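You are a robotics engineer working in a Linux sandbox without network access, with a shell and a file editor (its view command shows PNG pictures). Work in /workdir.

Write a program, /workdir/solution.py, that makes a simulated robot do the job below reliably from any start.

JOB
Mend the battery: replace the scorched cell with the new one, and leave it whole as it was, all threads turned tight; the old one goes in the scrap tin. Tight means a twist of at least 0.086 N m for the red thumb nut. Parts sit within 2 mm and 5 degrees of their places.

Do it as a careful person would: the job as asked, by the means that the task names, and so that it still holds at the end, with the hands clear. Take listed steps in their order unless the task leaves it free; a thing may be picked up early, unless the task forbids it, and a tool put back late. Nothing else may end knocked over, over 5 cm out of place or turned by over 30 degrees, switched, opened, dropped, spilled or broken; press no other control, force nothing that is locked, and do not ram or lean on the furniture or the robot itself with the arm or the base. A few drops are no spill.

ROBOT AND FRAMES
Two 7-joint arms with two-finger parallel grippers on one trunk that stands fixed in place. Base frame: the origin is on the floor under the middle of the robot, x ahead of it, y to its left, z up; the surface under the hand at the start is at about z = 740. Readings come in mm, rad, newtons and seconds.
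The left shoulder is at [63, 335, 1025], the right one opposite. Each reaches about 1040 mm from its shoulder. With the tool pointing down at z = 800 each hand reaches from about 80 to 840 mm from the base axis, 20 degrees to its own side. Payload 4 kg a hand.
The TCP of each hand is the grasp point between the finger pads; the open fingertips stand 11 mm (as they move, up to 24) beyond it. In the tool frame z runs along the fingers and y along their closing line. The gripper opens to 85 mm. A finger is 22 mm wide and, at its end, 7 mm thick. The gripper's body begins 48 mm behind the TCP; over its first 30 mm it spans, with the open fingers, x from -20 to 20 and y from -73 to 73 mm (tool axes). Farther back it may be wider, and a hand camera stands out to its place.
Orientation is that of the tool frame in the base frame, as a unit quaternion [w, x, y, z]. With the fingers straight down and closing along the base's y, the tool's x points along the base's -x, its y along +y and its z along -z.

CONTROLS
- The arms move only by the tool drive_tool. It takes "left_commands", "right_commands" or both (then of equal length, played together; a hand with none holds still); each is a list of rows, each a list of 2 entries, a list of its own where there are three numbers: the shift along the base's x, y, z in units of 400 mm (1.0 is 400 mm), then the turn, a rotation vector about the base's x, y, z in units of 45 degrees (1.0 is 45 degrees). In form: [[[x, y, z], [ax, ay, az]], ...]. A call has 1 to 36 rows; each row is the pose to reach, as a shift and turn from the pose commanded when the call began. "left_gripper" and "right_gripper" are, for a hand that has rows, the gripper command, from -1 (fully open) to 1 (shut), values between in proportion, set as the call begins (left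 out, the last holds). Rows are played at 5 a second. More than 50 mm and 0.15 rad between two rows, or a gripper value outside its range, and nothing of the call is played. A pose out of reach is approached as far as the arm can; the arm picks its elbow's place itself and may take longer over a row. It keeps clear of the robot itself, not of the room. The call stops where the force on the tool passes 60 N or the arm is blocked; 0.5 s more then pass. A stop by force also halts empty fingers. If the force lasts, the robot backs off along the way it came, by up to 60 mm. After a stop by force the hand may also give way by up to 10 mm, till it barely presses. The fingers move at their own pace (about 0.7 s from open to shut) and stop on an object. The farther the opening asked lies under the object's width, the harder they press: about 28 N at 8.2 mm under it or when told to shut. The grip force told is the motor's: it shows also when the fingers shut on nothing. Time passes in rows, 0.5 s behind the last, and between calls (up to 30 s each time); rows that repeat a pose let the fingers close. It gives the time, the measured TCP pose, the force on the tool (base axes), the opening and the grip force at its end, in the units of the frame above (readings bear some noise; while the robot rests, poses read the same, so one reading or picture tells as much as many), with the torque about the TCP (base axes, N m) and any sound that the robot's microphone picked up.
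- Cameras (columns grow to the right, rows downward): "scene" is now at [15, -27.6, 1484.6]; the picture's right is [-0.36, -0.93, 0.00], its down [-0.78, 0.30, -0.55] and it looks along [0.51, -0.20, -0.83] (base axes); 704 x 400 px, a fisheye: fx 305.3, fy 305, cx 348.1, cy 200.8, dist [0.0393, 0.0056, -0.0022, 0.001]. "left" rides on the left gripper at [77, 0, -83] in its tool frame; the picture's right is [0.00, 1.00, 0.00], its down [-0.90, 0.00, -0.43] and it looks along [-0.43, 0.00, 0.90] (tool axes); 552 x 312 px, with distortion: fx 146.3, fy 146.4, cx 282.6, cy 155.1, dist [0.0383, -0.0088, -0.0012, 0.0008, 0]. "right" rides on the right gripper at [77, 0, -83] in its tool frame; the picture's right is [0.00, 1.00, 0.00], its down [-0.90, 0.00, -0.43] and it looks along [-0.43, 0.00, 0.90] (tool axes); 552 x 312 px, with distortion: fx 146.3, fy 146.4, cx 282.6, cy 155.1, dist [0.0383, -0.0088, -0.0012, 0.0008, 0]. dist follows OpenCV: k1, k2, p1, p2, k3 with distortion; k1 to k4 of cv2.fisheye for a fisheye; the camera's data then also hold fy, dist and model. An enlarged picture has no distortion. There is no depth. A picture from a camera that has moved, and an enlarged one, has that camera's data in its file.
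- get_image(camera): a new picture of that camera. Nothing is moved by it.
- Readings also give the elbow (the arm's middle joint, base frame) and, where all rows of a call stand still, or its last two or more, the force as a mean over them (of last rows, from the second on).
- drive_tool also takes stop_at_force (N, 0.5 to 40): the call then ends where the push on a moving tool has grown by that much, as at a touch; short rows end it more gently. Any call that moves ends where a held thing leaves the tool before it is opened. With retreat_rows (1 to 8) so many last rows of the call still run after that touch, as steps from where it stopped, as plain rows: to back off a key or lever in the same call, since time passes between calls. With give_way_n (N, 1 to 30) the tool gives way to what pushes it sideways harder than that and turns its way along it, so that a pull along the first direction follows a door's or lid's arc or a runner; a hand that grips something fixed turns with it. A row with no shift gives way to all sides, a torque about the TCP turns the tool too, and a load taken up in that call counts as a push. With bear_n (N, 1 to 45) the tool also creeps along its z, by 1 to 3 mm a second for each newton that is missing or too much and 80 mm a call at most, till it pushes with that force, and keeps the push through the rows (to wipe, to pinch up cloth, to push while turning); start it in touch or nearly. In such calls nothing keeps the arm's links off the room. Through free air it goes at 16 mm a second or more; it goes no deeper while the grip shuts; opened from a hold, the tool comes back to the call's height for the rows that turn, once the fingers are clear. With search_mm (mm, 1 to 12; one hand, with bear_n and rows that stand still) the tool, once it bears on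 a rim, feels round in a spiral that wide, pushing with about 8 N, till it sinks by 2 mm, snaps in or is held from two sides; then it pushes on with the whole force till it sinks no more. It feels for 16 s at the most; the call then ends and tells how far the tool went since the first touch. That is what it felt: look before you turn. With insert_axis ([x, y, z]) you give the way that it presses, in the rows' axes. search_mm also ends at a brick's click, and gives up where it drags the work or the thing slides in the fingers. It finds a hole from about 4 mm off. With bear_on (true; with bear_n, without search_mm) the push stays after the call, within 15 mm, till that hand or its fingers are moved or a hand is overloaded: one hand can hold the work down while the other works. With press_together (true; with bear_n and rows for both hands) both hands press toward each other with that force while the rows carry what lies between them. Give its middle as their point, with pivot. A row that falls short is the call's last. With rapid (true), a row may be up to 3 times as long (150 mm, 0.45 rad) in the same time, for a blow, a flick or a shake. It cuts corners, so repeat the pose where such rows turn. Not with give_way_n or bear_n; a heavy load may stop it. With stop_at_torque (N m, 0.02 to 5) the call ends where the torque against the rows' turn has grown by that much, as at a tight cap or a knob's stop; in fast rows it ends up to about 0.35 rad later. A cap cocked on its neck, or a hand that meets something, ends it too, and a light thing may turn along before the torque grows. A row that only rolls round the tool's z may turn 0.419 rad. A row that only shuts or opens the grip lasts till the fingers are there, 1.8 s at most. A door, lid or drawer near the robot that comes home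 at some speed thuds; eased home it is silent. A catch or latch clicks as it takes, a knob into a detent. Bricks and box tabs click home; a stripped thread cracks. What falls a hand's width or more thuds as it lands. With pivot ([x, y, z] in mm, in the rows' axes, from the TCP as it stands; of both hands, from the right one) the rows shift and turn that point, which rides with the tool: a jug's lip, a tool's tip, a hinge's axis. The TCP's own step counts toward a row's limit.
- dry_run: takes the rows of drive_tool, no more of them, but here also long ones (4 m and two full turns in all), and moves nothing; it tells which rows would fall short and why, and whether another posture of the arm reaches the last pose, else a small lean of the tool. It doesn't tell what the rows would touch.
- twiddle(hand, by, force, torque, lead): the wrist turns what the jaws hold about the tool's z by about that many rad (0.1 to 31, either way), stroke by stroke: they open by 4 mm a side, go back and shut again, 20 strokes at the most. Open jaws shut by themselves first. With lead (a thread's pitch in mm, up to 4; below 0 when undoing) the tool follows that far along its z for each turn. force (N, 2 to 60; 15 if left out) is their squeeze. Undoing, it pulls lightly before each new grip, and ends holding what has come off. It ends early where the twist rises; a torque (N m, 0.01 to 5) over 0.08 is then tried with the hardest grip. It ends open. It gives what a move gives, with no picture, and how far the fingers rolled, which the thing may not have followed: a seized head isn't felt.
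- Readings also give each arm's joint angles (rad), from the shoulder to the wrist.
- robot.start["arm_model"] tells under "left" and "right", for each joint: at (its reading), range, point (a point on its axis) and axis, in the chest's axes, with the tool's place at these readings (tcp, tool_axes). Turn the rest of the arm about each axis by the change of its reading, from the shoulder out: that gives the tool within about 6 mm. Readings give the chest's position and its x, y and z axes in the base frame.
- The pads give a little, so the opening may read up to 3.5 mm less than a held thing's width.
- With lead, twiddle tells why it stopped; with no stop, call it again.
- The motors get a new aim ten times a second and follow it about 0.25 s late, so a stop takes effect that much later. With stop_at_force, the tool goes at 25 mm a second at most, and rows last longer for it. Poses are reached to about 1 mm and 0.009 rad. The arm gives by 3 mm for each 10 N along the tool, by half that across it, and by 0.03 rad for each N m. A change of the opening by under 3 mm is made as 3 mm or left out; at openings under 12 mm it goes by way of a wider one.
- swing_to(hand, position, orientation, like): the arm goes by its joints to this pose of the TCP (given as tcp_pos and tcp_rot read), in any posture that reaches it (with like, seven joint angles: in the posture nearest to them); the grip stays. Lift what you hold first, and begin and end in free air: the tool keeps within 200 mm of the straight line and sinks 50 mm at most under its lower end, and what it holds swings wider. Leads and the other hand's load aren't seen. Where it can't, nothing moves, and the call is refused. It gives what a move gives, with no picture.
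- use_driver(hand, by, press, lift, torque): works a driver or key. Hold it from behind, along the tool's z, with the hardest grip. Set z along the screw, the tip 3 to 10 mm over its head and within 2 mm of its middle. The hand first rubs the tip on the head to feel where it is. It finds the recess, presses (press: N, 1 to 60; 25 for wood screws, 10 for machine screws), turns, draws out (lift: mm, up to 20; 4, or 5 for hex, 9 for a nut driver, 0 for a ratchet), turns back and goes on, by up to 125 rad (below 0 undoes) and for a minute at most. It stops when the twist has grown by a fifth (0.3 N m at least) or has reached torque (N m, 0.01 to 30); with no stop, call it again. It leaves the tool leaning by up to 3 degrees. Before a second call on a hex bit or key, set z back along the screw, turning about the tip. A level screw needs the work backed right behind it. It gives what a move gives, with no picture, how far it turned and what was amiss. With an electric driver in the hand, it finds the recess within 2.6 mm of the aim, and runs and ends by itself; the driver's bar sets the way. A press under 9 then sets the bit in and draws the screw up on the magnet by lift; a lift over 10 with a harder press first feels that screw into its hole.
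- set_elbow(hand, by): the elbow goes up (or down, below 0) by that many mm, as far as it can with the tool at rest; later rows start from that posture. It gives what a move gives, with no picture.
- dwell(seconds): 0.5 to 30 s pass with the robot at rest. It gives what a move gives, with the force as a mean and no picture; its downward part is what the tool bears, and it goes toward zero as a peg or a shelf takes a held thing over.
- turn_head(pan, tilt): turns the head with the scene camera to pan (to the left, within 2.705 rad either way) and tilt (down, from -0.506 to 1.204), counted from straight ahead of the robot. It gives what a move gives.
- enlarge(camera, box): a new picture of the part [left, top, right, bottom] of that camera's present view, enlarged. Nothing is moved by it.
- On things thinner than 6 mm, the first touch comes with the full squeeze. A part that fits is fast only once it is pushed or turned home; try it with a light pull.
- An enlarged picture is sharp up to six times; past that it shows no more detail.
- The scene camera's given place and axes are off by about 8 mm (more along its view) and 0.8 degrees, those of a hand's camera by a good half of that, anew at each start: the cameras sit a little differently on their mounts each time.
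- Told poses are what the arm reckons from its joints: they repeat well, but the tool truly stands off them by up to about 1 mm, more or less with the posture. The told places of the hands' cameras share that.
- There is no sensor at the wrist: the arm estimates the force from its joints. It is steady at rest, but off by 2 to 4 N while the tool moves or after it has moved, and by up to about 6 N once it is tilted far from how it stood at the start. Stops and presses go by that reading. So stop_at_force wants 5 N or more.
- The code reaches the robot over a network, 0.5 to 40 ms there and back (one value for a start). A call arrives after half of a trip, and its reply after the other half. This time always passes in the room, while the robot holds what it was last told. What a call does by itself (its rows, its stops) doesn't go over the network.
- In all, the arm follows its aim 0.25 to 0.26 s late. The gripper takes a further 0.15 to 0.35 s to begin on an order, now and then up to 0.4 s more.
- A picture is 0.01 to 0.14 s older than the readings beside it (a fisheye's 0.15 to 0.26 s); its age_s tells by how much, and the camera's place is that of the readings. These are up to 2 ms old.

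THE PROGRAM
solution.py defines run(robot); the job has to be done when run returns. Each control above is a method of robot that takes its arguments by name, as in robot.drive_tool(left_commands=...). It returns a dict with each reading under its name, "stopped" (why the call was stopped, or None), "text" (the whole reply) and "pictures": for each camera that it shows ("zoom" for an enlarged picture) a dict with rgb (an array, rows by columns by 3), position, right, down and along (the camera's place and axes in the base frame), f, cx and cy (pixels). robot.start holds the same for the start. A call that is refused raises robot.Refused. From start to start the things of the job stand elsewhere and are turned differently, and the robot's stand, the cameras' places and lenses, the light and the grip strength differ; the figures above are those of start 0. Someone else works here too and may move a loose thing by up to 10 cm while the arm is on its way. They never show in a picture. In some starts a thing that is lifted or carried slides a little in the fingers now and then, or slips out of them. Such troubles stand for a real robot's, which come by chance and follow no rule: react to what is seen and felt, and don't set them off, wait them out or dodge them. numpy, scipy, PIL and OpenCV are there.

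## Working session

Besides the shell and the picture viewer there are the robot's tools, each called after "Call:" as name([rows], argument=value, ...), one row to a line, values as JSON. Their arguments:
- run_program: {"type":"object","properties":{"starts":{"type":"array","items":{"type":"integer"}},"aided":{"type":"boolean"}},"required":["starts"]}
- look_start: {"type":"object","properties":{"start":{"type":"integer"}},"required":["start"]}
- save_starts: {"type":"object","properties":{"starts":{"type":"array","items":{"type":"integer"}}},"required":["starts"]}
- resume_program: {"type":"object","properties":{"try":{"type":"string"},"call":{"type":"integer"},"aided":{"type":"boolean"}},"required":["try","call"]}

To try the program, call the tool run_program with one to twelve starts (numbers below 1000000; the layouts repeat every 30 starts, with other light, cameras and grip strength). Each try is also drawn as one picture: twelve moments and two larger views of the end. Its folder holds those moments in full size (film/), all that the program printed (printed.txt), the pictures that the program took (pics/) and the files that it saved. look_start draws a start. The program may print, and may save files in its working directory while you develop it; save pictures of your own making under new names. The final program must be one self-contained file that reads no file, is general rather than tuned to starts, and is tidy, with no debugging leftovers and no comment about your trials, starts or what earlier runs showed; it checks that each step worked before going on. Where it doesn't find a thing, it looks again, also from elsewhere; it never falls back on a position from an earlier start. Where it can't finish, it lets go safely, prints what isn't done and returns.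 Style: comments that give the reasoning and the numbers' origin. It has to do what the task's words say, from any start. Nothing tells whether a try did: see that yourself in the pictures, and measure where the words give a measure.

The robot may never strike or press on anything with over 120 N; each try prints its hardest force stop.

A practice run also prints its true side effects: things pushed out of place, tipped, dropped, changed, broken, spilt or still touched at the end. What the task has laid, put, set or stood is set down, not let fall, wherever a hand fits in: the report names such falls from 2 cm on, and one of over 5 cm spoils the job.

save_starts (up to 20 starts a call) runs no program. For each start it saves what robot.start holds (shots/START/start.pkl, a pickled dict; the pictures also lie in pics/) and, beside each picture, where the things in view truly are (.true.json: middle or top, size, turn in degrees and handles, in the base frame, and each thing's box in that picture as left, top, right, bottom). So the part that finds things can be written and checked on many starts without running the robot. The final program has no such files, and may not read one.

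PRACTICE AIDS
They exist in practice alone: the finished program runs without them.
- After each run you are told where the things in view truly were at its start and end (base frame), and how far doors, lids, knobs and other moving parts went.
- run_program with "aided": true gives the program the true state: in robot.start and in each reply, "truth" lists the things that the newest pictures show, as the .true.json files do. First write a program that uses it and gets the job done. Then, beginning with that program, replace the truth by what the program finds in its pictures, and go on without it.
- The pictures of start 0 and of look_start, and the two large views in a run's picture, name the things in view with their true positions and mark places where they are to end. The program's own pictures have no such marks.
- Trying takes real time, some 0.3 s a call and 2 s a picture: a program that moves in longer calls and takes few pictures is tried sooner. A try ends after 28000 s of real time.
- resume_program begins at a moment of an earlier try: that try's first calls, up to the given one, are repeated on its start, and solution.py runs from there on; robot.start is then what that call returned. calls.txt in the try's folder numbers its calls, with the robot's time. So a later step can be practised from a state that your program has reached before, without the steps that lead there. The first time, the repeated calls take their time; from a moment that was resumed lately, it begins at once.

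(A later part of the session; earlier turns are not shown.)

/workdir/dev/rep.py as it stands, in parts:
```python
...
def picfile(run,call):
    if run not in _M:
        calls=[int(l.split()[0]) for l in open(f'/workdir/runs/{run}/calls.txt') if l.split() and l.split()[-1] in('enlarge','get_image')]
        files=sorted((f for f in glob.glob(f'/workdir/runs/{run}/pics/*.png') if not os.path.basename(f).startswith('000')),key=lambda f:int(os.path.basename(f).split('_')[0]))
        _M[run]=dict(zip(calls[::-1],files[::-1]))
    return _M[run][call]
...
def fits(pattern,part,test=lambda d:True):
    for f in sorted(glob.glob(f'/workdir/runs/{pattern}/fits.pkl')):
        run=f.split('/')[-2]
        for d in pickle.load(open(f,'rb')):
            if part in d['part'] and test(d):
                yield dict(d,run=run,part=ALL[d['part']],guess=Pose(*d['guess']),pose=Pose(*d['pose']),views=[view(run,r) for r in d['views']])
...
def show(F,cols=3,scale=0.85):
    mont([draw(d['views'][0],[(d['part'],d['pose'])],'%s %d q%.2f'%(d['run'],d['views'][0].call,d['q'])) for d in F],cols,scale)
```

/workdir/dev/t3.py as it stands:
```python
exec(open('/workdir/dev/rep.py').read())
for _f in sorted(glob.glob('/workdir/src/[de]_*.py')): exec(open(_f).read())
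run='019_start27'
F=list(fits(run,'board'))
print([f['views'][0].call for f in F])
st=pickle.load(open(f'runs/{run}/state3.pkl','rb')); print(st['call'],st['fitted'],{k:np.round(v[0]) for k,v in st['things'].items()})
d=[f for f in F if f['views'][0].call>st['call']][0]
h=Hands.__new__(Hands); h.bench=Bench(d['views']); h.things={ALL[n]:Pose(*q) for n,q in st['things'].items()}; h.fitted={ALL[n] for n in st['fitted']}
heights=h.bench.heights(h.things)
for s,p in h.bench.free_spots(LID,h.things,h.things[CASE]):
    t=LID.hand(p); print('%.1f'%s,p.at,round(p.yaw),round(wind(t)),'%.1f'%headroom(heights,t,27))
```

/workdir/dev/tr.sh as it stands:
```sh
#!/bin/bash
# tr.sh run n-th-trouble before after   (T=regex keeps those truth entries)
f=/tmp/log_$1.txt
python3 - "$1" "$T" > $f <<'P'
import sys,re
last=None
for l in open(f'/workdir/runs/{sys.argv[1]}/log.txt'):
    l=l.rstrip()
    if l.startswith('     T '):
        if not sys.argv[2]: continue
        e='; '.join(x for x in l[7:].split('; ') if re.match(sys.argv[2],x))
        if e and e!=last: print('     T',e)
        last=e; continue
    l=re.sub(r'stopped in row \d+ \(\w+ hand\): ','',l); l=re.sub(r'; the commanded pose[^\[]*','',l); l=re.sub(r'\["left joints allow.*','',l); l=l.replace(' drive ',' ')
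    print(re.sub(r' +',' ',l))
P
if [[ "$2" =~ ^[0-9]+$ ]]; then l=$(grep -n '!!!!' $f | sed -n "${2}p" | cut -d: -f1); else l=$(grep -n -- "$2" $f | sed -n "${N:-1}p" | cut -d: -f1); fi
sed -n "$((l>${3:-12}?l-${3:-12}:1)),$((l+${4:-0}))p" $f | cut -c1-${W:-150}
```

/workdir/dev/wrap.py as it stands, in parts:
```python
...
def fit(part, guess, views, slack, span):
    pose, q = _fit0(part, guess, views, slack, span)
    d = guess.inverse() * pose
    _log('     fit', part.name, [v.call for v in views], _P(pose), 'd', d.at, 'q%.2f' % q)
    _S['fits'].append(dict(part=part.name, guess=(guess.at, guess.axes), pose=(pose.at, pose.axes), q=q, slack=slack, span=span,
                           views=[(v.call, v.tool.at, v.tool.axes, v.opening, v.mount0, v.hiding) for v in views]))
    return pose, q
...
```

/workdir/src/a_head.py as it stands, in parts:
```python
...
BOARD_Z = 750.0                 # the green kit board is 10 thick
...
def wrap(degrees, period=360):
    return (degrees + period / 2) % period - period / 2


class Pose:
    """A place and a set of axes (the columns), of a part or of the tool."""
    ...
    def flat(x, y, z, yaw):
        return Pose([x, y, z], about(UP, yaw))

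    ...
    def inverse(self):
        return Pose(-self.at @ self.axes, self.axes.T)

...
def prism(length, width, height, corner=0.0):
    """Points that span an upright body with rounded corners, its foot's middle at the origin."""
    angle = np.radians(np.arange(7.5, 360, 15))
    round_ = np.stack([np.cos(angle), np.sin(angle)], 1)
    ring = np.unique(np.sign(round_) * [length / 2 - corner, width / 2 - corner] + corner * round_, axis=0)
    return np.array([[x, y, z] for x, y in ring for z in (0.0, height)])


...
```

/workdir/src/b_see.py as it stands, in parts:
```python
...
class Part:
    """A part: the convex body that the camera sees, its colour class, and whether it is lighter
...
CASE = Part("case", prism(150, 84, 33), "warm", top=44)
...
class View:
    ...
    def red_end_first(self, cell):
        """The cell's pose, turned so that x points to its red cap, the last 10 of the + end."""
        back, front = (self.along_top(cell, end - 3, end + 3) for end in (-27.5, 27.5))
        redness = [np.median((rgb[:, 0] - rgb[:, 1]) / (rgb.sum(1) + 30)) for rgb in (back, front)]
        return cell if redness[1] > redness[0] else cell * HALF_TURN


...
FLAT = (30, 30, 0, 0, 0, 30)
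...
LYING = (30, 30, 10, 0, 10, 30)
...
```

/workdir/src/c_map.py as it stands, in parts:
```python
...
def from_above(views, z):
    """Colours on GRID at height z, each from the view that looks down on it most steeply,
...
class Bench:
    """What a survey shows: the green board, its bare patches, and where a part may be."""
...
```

View /workdir/v/a.png

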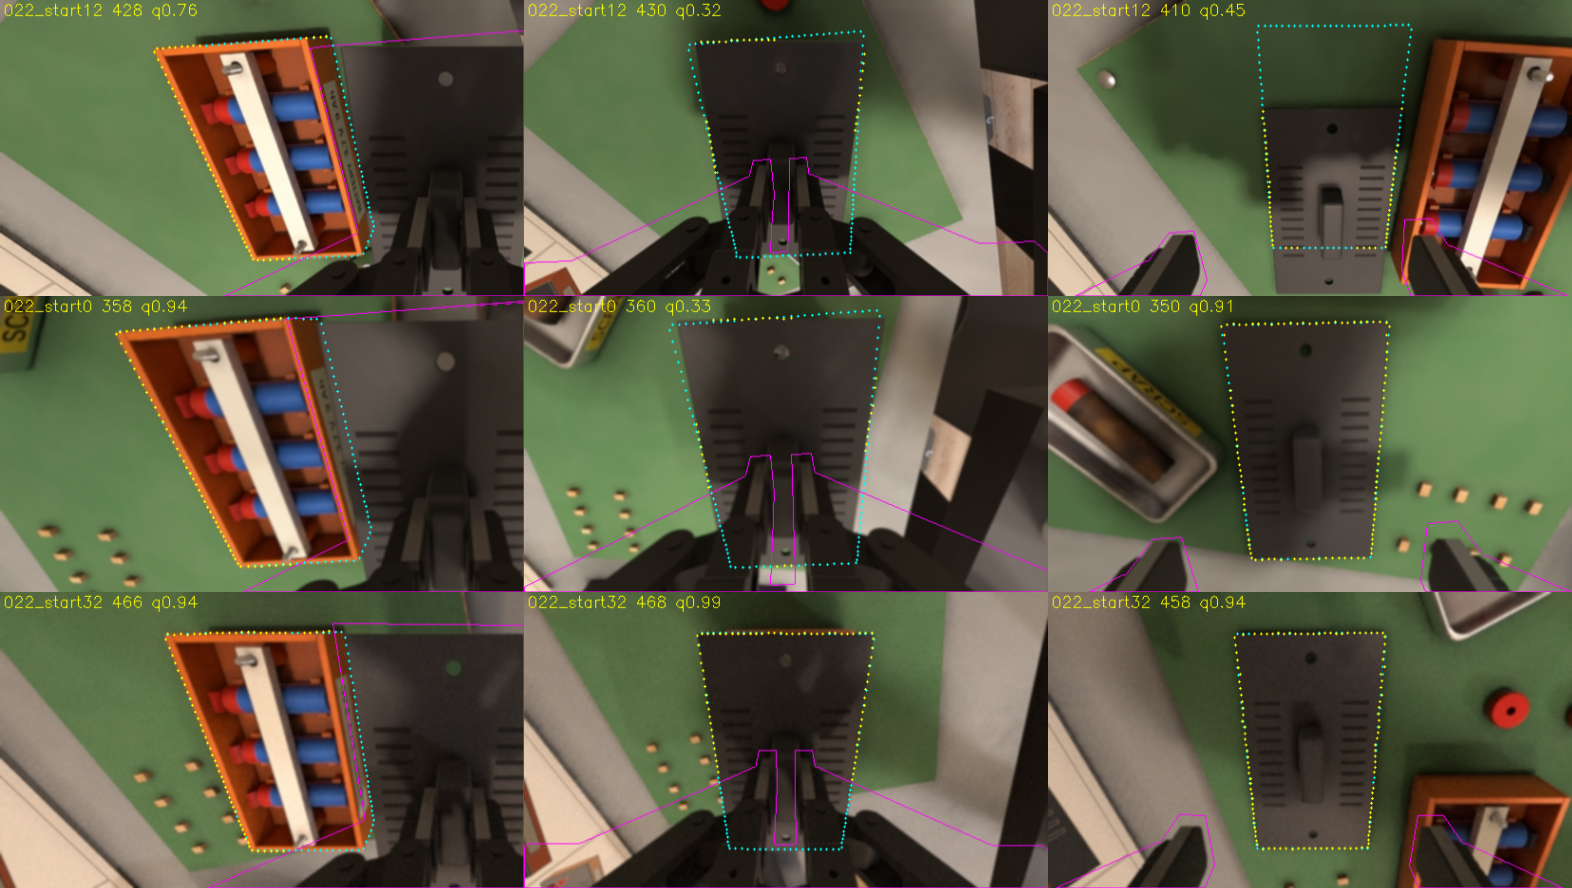

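```bash
cd /workdir && grep mount runs/022_start{0,12,32,3,13}/log.txt | cut -c1-170; W=150 dev/tr.sh 022_start0 '==== 8' 0 22; cat > dev/t5.py <<'P'
exec(open('/workdir/dev/rep.py').read())
for r,c in (('022_start0',350),('022_start0',358),('022_start0',360),('022_start32',468),('022_start12',430)):
    for d in fits(r,'',lambda d:d['views'][0][0]==c):
        v=d['views'][0]; t=v.tool.inverse()*v.told; print(r,c,t.at,t.axes.T.ravel(),v.f,v.centre,v.rgb.shape, json.load(open(picfile(r,c)[:-3]+'json')).get('age_s')); break
P
python3 dev/t5.py
```

```text
runs/022_start0/log.txt:     mount [-3.2  6.3  6.7] [-0.2 -0.2  3.8] 399.4 -467.9 783.0 y-88.2 t0.0 err 0.10 ['0.67', '0.74', '0.88', '0.84']
runs/022_start12/log.txt:     mount [  3.1   9.3 -10.3] [0.3 0.4 3.8] 435.5 -553.2 783.0 y-109.1 t0.0 err 0.10 ['0.82', '0.93', '0.91', '0.79']
runs/022_start32/log.txt:     mount [ 3.2  1.8 -9.1] [ 0.4 -0.  -0. ] 418.7 -405.5 783.0 y-102.1 t0.0 err 0.09 ['0.68', '0.94', '0.69', '0.68']
runs/022_start3/log.txt:     mount [-3.3 -2.1  1.5] [-0.2  0.4  0.2] 461.8 -508.9 783.0 y-86.0 t0.0 err 0.10 ['0.72', '0.83', '0.90', '0.82']
runs/022_start13/log.txt:     mount [-6.5 -6.9 -0.4] [-0.3 -0.3 -0. ] 395.0 -475.3 783.0 y-53.6 t0.0 err 0.13 ['0.91', '0.69', '0.64', '0.85']
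==== 8 put on the lid attempt 0 call 348 t 605.1
 > find lid
 349 608s r 530.6 -466.0 855.7 y3.3 t0.1 w85.2 F [-0.1 0. 2.7] j7 -143 ey -333
 fit lid [350] 529.8 -465.5 750.0 y-179.5 t0.0 d [ 0.7 -0.7 0. ] q0.91
 < find 529.8 -465.5 750.0 y-179.5 t0.0
 > pick lid 529.8 -465.5 750.0 y-179.5 t0.0
 351 609s r 530.1 -465.9 856.9 y0.6 t0.1 w26.9 F [2.2 1.8 1.9] j7 -145 ey -331
 352 612s r 529.7 -466.0 791.8 y0.6 t0.1 w26.9 F [-0.8 -0.2 3.2] j7 -142 ey -339 g9.0
 353 614s r 529.9 -464.8 781.5 y0.6 t0.4 w26.9 F [-0.1 -1.6 2.6] j7 -142 ey -337 g9.0
 354 616s r 529.8 -464.7 781.8 y0.6 t0.4 w13.9 F [0.5 0. 1.9] j7 -142 ey -337
 355 618s r 529.6 -464.7 805.6 y0.6 t0.4 w13.9 F [ 0.5 0.7 -0.1] j7 -143 ey -332
 356 619s r 529.4 -464.8 855.7 y0.5 t0.3 w13.9 F [0.4 1.9 1.6] j7 -145 ey -325
 > find case
 357 622s r 274.3 -455.5 856.2 y87.7 t0.2 w13.9 F [-1.1 -0.6 1.5] j7 -57 ey -370
 fit case [358] 383.3 -465.1 750.0 y-92.0 t0.0 d [ 5.7 -0.5 0. ] q0.94
 < find 383.3 -465.1 750.0 y-92.0 t0.0
 359 624s r 383.8 -464.8 856.1 y88.2 t0.1 w13.9 F [0.6 1.8 0.8] j7 -64 ey -381
 > check_grasp
 fit lid [360] 382.1 -465.1 824.9 y-91.8 t0.4 d [ 0.6 -1.7 0.6] q0.33
 fit lid [360] 383.3 -464.6 823.9 y-94.9 t0.8 d [ 0.1 -0.5 -0.4] q0.97
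 < check_grasp True
 grasp [-0.1 0.5 32.2] [-0.3 -0.7 3.1]
 > lower 383.3 -465.1 783.0 y-92.0 t0.0
022_start0 350 [ 77.6    0.66 -83.  ] [ 0.    1.    0.   -0.9   0.   -0.43 -0.43  0.    0.9 ] 336.9 [278.5 193.1] (315, 552, 3) 0.047
022_start0 358 [ 76.18   0.45 -82.91] [ 0.    1.   -0.   -0.9   0.   -0.43 -0.43  0.    0.9 ] 304.3 [477.  176.3] (315, 552, 3) 0.039
022_start0 360 [ 76.55   0.8  -83.01] [ 0.    1.    0.   -0.9   0.   -0.43 -0.43 -0.    0.9 ] 247.1 [277.1 146.4] (315, 552, 3) 0.036
022_start32 468 [ 76.85  -0.47 -82.69] [-0.    1.   -0.   -0.9  -0.   -0.43 -0.43 -0.    0.9 ] 245.9 [276.3 150.5] (315, 552, 3) 0.044
022_start12 430 [ 77.47   0.18 -82.73] [-0.    1.    0.   -0.9  -0.   -0.43 -0.43 -0.    0.9 ] 249.8 [276.3 148. ] (315, 552, 3) 0.133
```

```bash
cd /workdir && for r in 3 13 10; do echo "--- $r"; W=140 T='cell|case' dev/tr.sh 022_start$r '==== 6' 0 75 | awk '/TROUBLE/{print; exit} {print}' | grep -E "^ +(T|fit [nc]|<|> (pick|lower|put)|grasp)|STOP|snap|TROUB" | sed -E 's/; cell [0-9]+ -[0-9]+ 765 y-?[0-9]+ t[0-9]+//g' | uniq; done
```

```text
--- 3
     T case 464 -503 772 y-86 t0; cell 526 -360 759 y-127 t11
 fit new cell [296] 526.7 -359.5 759.0 y-37.3 t0.0 d [11.5 -0.2 0. ] q0.82
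     T case 464 -503 772 y-86 t0; cell 526 -360 759 y-127 t11
 fit new cell [296, 298] 527.0 -359.8 759.8 y-37.3 t0.4 d [ 0.5 -0. 0.8] q0.81
 < find 527.0 -359.8 759.8 y-37.3 t0.4
 > pick new cell 527.0 -359.8 759.8 y-37.3 t0.4 526.9 -359.7 778.8 y142.7 t0.4 18.3
     T case 464 -503 772 y-86 t0; cell 527 -359 759 y-128 t11
     T case 464 -503 772 y-86 t0; cell 527 -359 783 y-128 t11
     T case 464 -503 772 y-86 t0; cell 527 -359 836 y-128 t11
 fit new cell [305] 527.6 -359.2 836.0 y-37.3 t0.4 d [ 0. 0.7 -0.6] q0.43
 fit new cell [305] 519.7 -353.8 829.4 y-37.1 t4.2 d [-9.6 0.1 -7.2] q0.62
 < check_grasp True
 grasp [-9.2 -0.1 26.7] [ 0.4 3.8 -0.3]
     T case 464 -503 772 y-86 t0; cell 474 -501 835 y-87 t12
     T case 464 -503 772 y-86 t0; cell 464 -502 836 y-86 t11
 fit case [308] 464.2 -502.3 750.0 y-86.2 t0.0 d [ 0.3 -0.7 0. ] q0.76
 < find 464.2 -502.3 750.0 y-86.2 t0.0
 > lower 464.2 -502.3 765.0 y3.8 t0.0
     T case 464 -503 772 y-86 t0; cell 473 -502 836 y-87 t12
     T case 464 -503 772 y-86 t0; cell 474 -502 799 y-87 t11
     T case 464 -503 772 y-86 t0; cell 474 -502 796 y-87 t12
     T case 464 -503 772 y-86 t0; cell 474 -502 794 y-87 t12
     T case 465 -503 772 y-86 t0; cell 472 -502 778 y-81 t29
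 313 542s r 475.3 -501.8 794.5 y-176.3 t3.4 w17.9 F [0.1 1.7 2.4] j7 19 ey -447 g22 STOP force
     T case 465 -503 772 y-86 t0; cell 472 -502 778 y-82 t29
 314 544s r 474.6 -501.6 794.4 y-176.8 t3.8 w17.9 F [-0.2 2. 1.4] j7 18 ey -447 g22 STOP force
 < lower 3.3247082513952364
     T case 465 -503 772 y-86 t0; cell 472 -502 778 y-81 t29
 318 550s r 450.0 -502.9 806.4 y-176.0 t0.3 w0.0 F [0.9 1. 1.7] j7 22 ey -450 g18 STOP force
 319 551s r 450.1 -503.0 806.4 y-176.0 t0.3 w0.0 F [0.8 1.2 1.6] j7 22 ey -450 g18 STOP force
!!!! TROUBLE 319 fit the new cell the new cell does not sit in its clips
--- 13
     T case 393 -481 772 y-50 t0; cell 482 -319 759 y-162 t11
 fit new cell [294] 483.1 -319.0 759.0 y-71.6 t0.0 d [ 3.2 -0. 0. ] q0.82
 fit new cell [294, 296] 482.8 -318.7 757.9 y-71.6 t0.2 d [-0.4 -0.1 -1.1] q0.84
 < find 482.8 -318.7 757.9 y-71.6 t0.2
 > pick new cell 482.8 -318.7 757.9 y-71.6 t0.2 484.7 -324.3 776.9 y108.4 t0.2 18.3
     T case 393 -481 772 y-50 t0; cell 483 -319 783 y-162 t11
     T case 393 -481 772 y-50 t0; cell 483 -319 838 y-162 t11
 fit new cell [303] 483.0 -318.3 837.7 y-71.6 t0.3 d [ 0. -0.2 0.9] q0.41
 fit new cell [303] 481.0 -313.1 838.5 y-71.1 t11.1 d [-5.6 -0.5 1.7] q0.65
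 < check_grasp True
 grasp [-12.1 0.5 17.6] [ 0.2 10.8 -0.9]
     T case 393 -481 772 y-50 t0; cell 397 -478 839 y-49 t16
     T case 393 -481 772 y-50 t0; cell 388 -485 838 y-51 t11
 fit case [306] 393.3 -482.2 750.0 y-50.1 t0.0 d [ 0.3 -0.8 0. ] q0.99
 < find 393.3 -482.2 750.0 y-50.1 t0.0
 > lower 393.3 -482.2 765.0 y39.9 t0.0
     T case 393 -481 772 y-50 t0; cell 396 -479 839 y-49 t16
     T case 393 -481 772 y-50 t0; cell 397 -479 792 y-49 t16
     T case 393 -481 772 y-50 t0; cell 397 -479 788 y-49 t15
     T case 393 -481 772 y-50 t0; cell 396 -479 786 y-49 t16
     T case 396 -479 772 y-51 t0; cell 396 -478 773 y-49 t16
 311 547s r 403.7 -472.0 789.9 y-140.9 t11.2 w17.9 F [-1.1 -4. 3.9] j7 39 ey -402 g22 STOP force
     T case 396 -478 772 y-51 t0; cell 396 -478 773 y-49 t16
 312 549s r 404.1 -471.9 790.0 y-141.0 t10.9 w17.9 F [-0.8 -3.7 3.3] j7 40 ey -405 g22 STOP force
 < lower 9.987834239922904
 316 554s r 383.0 -491.5 812.7 y-140.3 t0.2 w0.0 F [ 0.3 -0.8 4. ] j7 58 ey -447 g18 STOP force
 317 556s r 383.2 -491.2 812.7 y-140.2 t0.4 w0.0 F [ 0.1 -1.2 4.7] j7 58 ey -446 g18 STOP force
!!!! TROUBLE 317 fit the new cell the new cell does not sit in its clips
--- 10
     T case 441 -502 772 y-66 t0; cell 539 -327 759 y67 t11
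 fit new cell [294] 541.2 -328.8 759.0 y-23.7 t0.0 d [-3. -0.1 0. ] q0.81
 fit new cell [294, 296] 541.6 -329.0 759.4 y-23.7 t0.2 d [ 0.4 -0. 0.4] q0.79
 < find 541.6 -329.0 759.4 y156.3 t0.2
 > pick new cell 541.6 -329.0 759.4 y156.3 t0.2 541.6 -329.0 778.4 y156.3 t0.2 18.3
     T case 441 -502 772 y-66 t0; cell 539 -327 783 y67 t11
     T case 441 -502 772 y-66 t0; cell 539 -327 837 y66 t11
 fit new cell [303] 541.6 -328.8 837.2 y156.3 t0.2 d [0. 0.1 0.1] q0.52
 < check_grasp True
 grasp [-0.6 0.1 19.3] [ -0.5 0.4 179.9]
     T case 441 -502 772 y-66 t0; cell 444 -501 836 y-66 t11
 fit case [306] 446.8 -500.2 750.0 y-66.4 t0.0 d [0.4 6.6 0. ] q0.72
 < find 446.8 -500.2 750.0 y-66.4 t0.0
 > lower 446.8 -500.2 765.0 y23.6 t0.0
     T case 441 -502 772 y-66 t0; cell 449 -499 836 y-66 t11
     T case 441 -502 772 y-66 t0; cell 450 -499 793 y-66 t11
     T case 441 -502 772 y-66 t0; cell 450 -499 792 y-67 t11
 < lower 27.500435122368117
!!!! TROUBLE 310 fit the new cell the new cell does not go into its clips
```

```bash
cd /workdir && cat > dev/t5.py <<'P'
exec(open('/workdir/dev/rep.py').read())
g=lambda r,p,c: list(fits('022_start%d'%r,p,lambda d:d['views'][0][0]==c))[:1]
F=g(10,'case',306)+g(3,'case',308)+g(10,'new cell',294)+g(10,'new cell',303)+g(3,'new cell',305)+g(13,'new cell',303)
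show(F,3,0.95)
P
python3 dev/t5.py; W=140 T='lid|tin|old' dev/tr.sh 022_start14 '==== 3' 0 32 | grep -E "^ +(T|<|> (pick|lower|put))|STOP|TROUB| 23[0-9] " | uniq
```

```text
 < find 443.3 -517.6 750.0 y-71.4 t0.0
 < parking 578.0 -590.0 750.0 y-86.4 t0.0
 > pick lid 443.3 -517.6 783.0 y-71.4 t0.0
     T lid 443 -517 821 y-72 t0; tin 583 -484 761 y-175 t0
 230 398s r 443.1 -517.8 839.0 y108.7 t0.2 w14.0 F [-0.3 0.6 0.2] j7 -53 ey -457
     T lid 443 -517 839 y-71 t0; tin 583 -484 761 y-175 t0
 231 399s r 443.1 -517.6 856.7 y108.7 t0.1 w14.0 F [-0.7 1. -0.7] j7 -52 ey -452
 > put_down 578.0 -590.0 750.0 y-86.4 t0.0
 > lower 578.0 -590.0 750.0 y-86.4 t0.0
     T lid 578 -590 837 y-87 t0; tin 583 -484 761 y-175 t0
 232 400s r 578.5 -590.1 854.8 y93.6 t0.0 w14.0 F [-1.5 0.8 -0.8] j7 -62 ey -483
     T lid 578 -590 781 y-86 t3; tin 583 -484 761 y-175 t0
 233 404s r 578.1 -590.5 798.9 y93.7 t0.5 w14.0 F [-0.8 2.2 6.4] j7 -63 ey -497 g9.0
     T lid 578 -590 782 y-86 t3; tin 583 -484 761 y-175 t0
 234 404s r 578.0 -590.2 799.8 y93.6 t0.3 w14.0 F [0.1 2.3 0.2] j7 -63 ey -494
 < lower 17.899949571271122
     T lid 578 -590 782 y-86 t3; old 443 -517 765 y-72 t0; tin 583 -484 761 y-175 t0
```

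View /workdir/v/a.png

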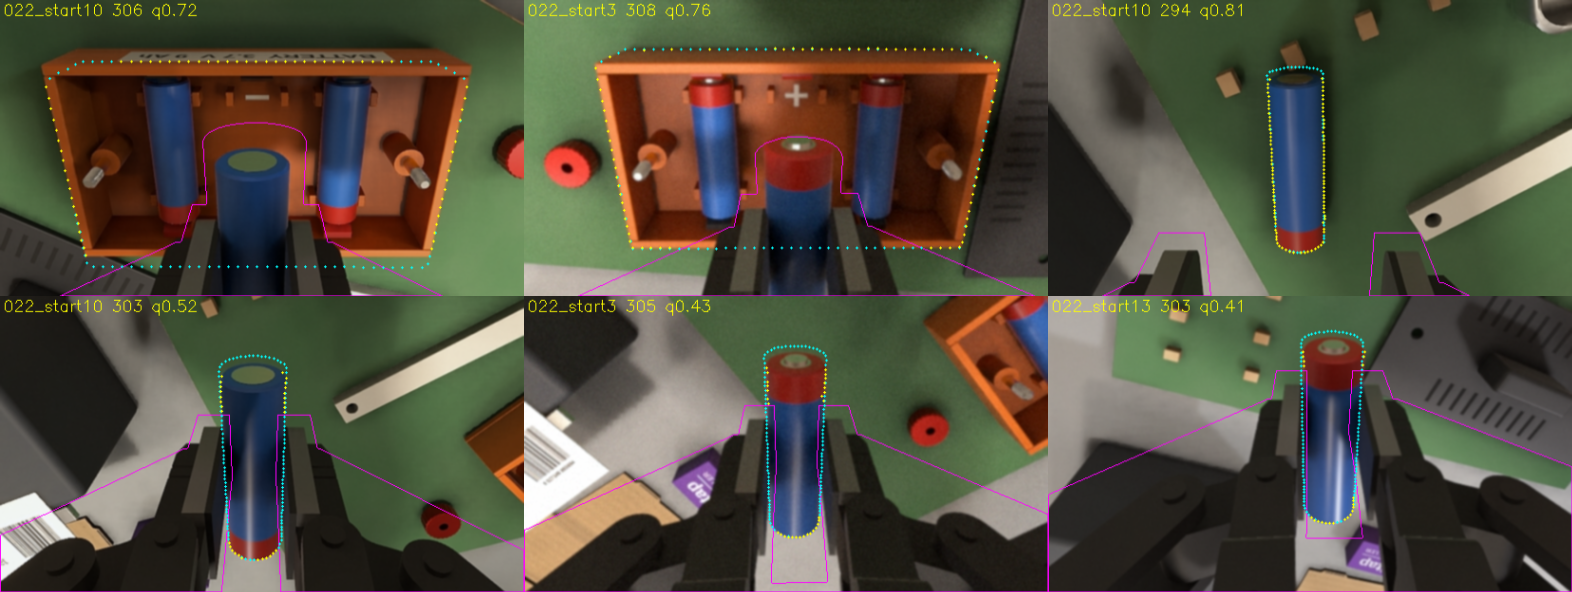

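```bash
cd /workdir && cat >> dev/rep.py <<'P'
_T={}
def truth(run,call,name,near=None):
    """latest truth entry logged up to the picture's call"""
    if run not in _T:
        rows=[];T=None;n=0
        for l in open(f'/workdir/runs/{run}/log.txt'):
            if l.startswith('     T '): rows.append([None,[e.split() for e in l[7:].strip().split('; ') if e]])
            m=re.match(r' *(\d+) \d+s ',l) or re.match(r' +fit .*?\[(?:\d+, )*(\d+)\]',l)
            if m:
                for r in rows[::-1]:
                    if r[0] is not None: break
                    r[0]=int(m.group(1))
        _T[run]=rows
    best=None
    for n,es in _T[run]:
        if n is None or n>call: break
        c=[np.array([float(e[1]),float(e[2]),float(e[3]),float(e[4][1:]),float(e[5][1:])]) for e in es if e[0]==name]
        if c: best=min(c,key=lambda a:0 if near is None else np.linalg.norm(a[:2]-near[:2]))
    return best
P
cat > dev/t6.py <<'P'
exec(open('/workdir/dev/rep.py').read())
good=lambda d:d['run'] not in('022_start0','022_start12')
F=[d for d in fits('0[12][92]_*','case') if good(d)]
o0=outline
def o1(view,points):
    p,n=o0(view,points); k=p[:,2]>points[:,2].max()-0.5
    return p[k],n[k]
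rng=np.random.default_rng(0); R=[]
for d in F:
    t=truth(d['run'],d['views'][0].call,'case'); T=Pose.flat(t[0],t[1],750,t[3]); row=[]
    g=T*Pose.flat(*rng.uniform(-7,7,2),0,rng.uniform(-3,3))
    for o in (o0,o1):
        outline=o
        p,q=fit(CASE,g,d['views'],FLAT,12); e=T.inverse()*p
        row+=[e.at[0],e.at[1],wrap(e.yaw),q]
    R.append(row)
    if max(np.abs(row))>1.6: print(d['run'],d['views'][0].call,np.array(row))
R=np.array(R); print(len(R)); print(np.percentile(R,[0,5,50,95,100],axis=0),R.std(0))
outline=o0
F=[d for d in fits('0[12][92]_*','new cell',lambda d:len(d['views'])==2 and d['q']>0.4) if good(d)]
for L in (65,63.5,62.5,61.5):
    part=Part('c',prism(18.4,18.4,L,9.2)[:,[2,0,1]]-[L/2,0,0],'cell'); out=[]
    for d in F:
        p,q=fit(part,d['guess'],d['views'],LYING,8); p=d['views'][0].red_end_first(p); t=truth(d['run'],d['views'][0].call,'cell',p.at)
        out.append([np.sign((d['views'][0].camera.at-p.at)@p.axes[:,0]),*p.inverse()(t[:3]),q])
    out=np.array(out); print(L,[ (int((out[:,0]==s).sum()),out[out[:,0]==s].mean(0)[1:],out[out[:,0]==s].std(0)[1:2]) for s in (1,-1)])
P
python3 dev/t6.py; sed -i "s/019_start27/022_start14/" dev/t3.py; python3 dev/t3.py
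```

```text
[5, 19, 119, 221, 238, 249, 262]
219 ['scorched cell', 'clamp bar', 'lid'] {'case': array([ 443., -517.,  750.]), 'left nut': array([ 406., -400.,  750.]), 'right nut': array([ 392., -618.,  750.])}
-1.6 [ 582. -608.  750.] -161 -108 7.6
-1.6 [ 582. -608.  750.] 19 72 7.6
0.1 [ 580. -594.  750.] -146 -94 7.6
0.1 [ 580. -594.  750.] 34 86 7.6
-2.8 [ 574. -470.  750.] -131 -91 7.6
-2.8 [ 574. -470.  750.] 49 89 7.6
-2.7 [ 564. -578.  750.] -116 -65 7.6
-2.7 [ 564. -578.  750.] 64 115 7.6
-2.5 [ 562. -476.  750.] -101 -60 7.6
-2.5 [ 562. -476.  750.] 79 120 7.6
0.9 [ 578. -590.  750.] -86 -34 7.6
0.9 [ 578. -590.  750.] 94 146 7.6
-1.9 [ 534. -486.  750.] -71 -28 7.6
-1.9 [ 534. -486.  750.] 109 152 7.6
-2.3 [ 550. -482.  750.] -56 -14 7.6
-2.3 [ 550. -482.  750.] 124 166 7.6
-2.5 [ 562. -474.  750.] -41 0 7.6
-2.5 [ 562. -474.  750.] 139 -180 7.6
-2.7 [ 572. -476.  750.] -26 15 7.6
-2.7 [ 572. -476.  750.] 154 -165 7.6
-2.8 [ 574. -472.  750.] -11 30 7.6
-2.8 [ 574. -472.  750.] 169 -150 7.6
-2.1 [ 594. -580.  750.] 4 54 7.6
-2.1 [ 594. -580.  750.] -176 -126 7.6Traceback (most recent call last):
  File "/workdir/dev/t6.py", line 3, in <module>
    F=[d for d in fits('0[12][92]_*','case') if good(d)]
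                  ~~~~^^^^^^^^^^^^^^^^^^^^^^
  File "<string>", line 21, in fits
  File "<string>", line 14, in view
  File "<string>", line 11, in picfile
KeyError: 269
```

```bash
cd /workdir && sed -i "s/^good=.*/good=lambda d:d['run'] not in('022_start0','022_start12')/; s/fits('0\[12\]\[92\]_\*'/fits('0[12][92]_start[!2]*'/" dev/t6.py && python3 dev/t6.py; cat > dev/t7.py <<'P'
exec(open('/workdir/dev/rep.py').read())
F=list(fits('022_start14','board'))
d=[f for f in F if f['views'][0].call==221][0]
b=Bench(d['views'])
ims=[]
for v in d['views']:
    rgb,_=from_above([v],BOARD_Z); ims.append(rgb[:,:,::-1].astype(np.uint8))
ims.append(np.dstack([b.bare*255]*3).astype(np.uint8))
im=np.hstack([i[::-1,::-1][50:290,50:300] for i in ims]); cv2.imwrite('v/a.png',cv2.resize(im,None,fx=2,fy=2,interpolation=cv2.INTER_NEAREST))
P
python3 dev/t7.py
```

```text
022_start1 261 [1.09 0.47 0.34 0.66 4.76 0.52 0.27 0.55]
022_start10 306 [ 0.68  6.04 -0.36  0.72  0.65  0.28 -0.33  1.  ]
022_start14 284 [-0.24  0.22  0.5   0.55  3.3   0.29  0.43  0.59]
022_start14 298 [-0.13  0.83  0.46  0.87  3.42  0.86  0.46  0.86]
022_start32 366 [ 0.26  0.58 -0.46  1.    3.68  0.18  2.57  0.33]
022_start32 377 [ 0.28  0.52  0.53  0.99 -6.07  4.78 -2.6   0.13]
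022_start32 388 [0.3  0.44 0.47 0.98 7.34 0.49 0.53 0.65]
022_start32 399 [0.07 0.66 0.38 1.   8.42 0.7  0.43 0.64]
022_start32 409 [ 0.24  0.73  0.4   1.    5.59 -3.84 -2.25  0.  ]
022_start32 419 [  0.22   0.52   0.46   1.   359.95   3.26   0.44   0.  ]
51
[[ -1.38  -1.01  -0.82   0.55  -6.07  -3.84  -2.6    0.  ]
 [ -0.9   -0.91  -0.8    0.73  -1.11  -0.94  -0.82   0.23]
 [  0.22   0.18   0.03   0.98   0.49   0.12  -0.03   0.98]
 [  1.14   1.02   0.65   1.     6.47   1.17   0.69   1.  ]
 [  1.25   6.04   0.79   1.   359.95   4.78   2.57   1.  ]] [ 0.66  1.01  0.46  0.1  49.86  1.12  0.74  0.25]
65 [(8, array([-0.72, -0.  , -0.2 ,  0.82]), array([0.78])), (4, array([ 1.32,  0.09, -0.49,  0.8 ]), array([1.35]))]
63.5 [(8, array([ 0.06, -0.01, -0.19,  0.84]), array([0.8])), (4, array([ 0.73,  0.1 , -0.37,  0.86]), array([0.84]))]
62.5 [(8, array([ 0.55, -0.  , -0.19,  0.85]), array([0.77])), (4, array([ 0.77,  0.09, -0.52,  0.87]), array([0.8]))]
61.5 [(8, array([ 1.1 , -0.01, -0.18,  0.86]), array([0.76])), (4, array([ 0.36,  0.09, -0.55,  0.84]), array([0.82]))]
```

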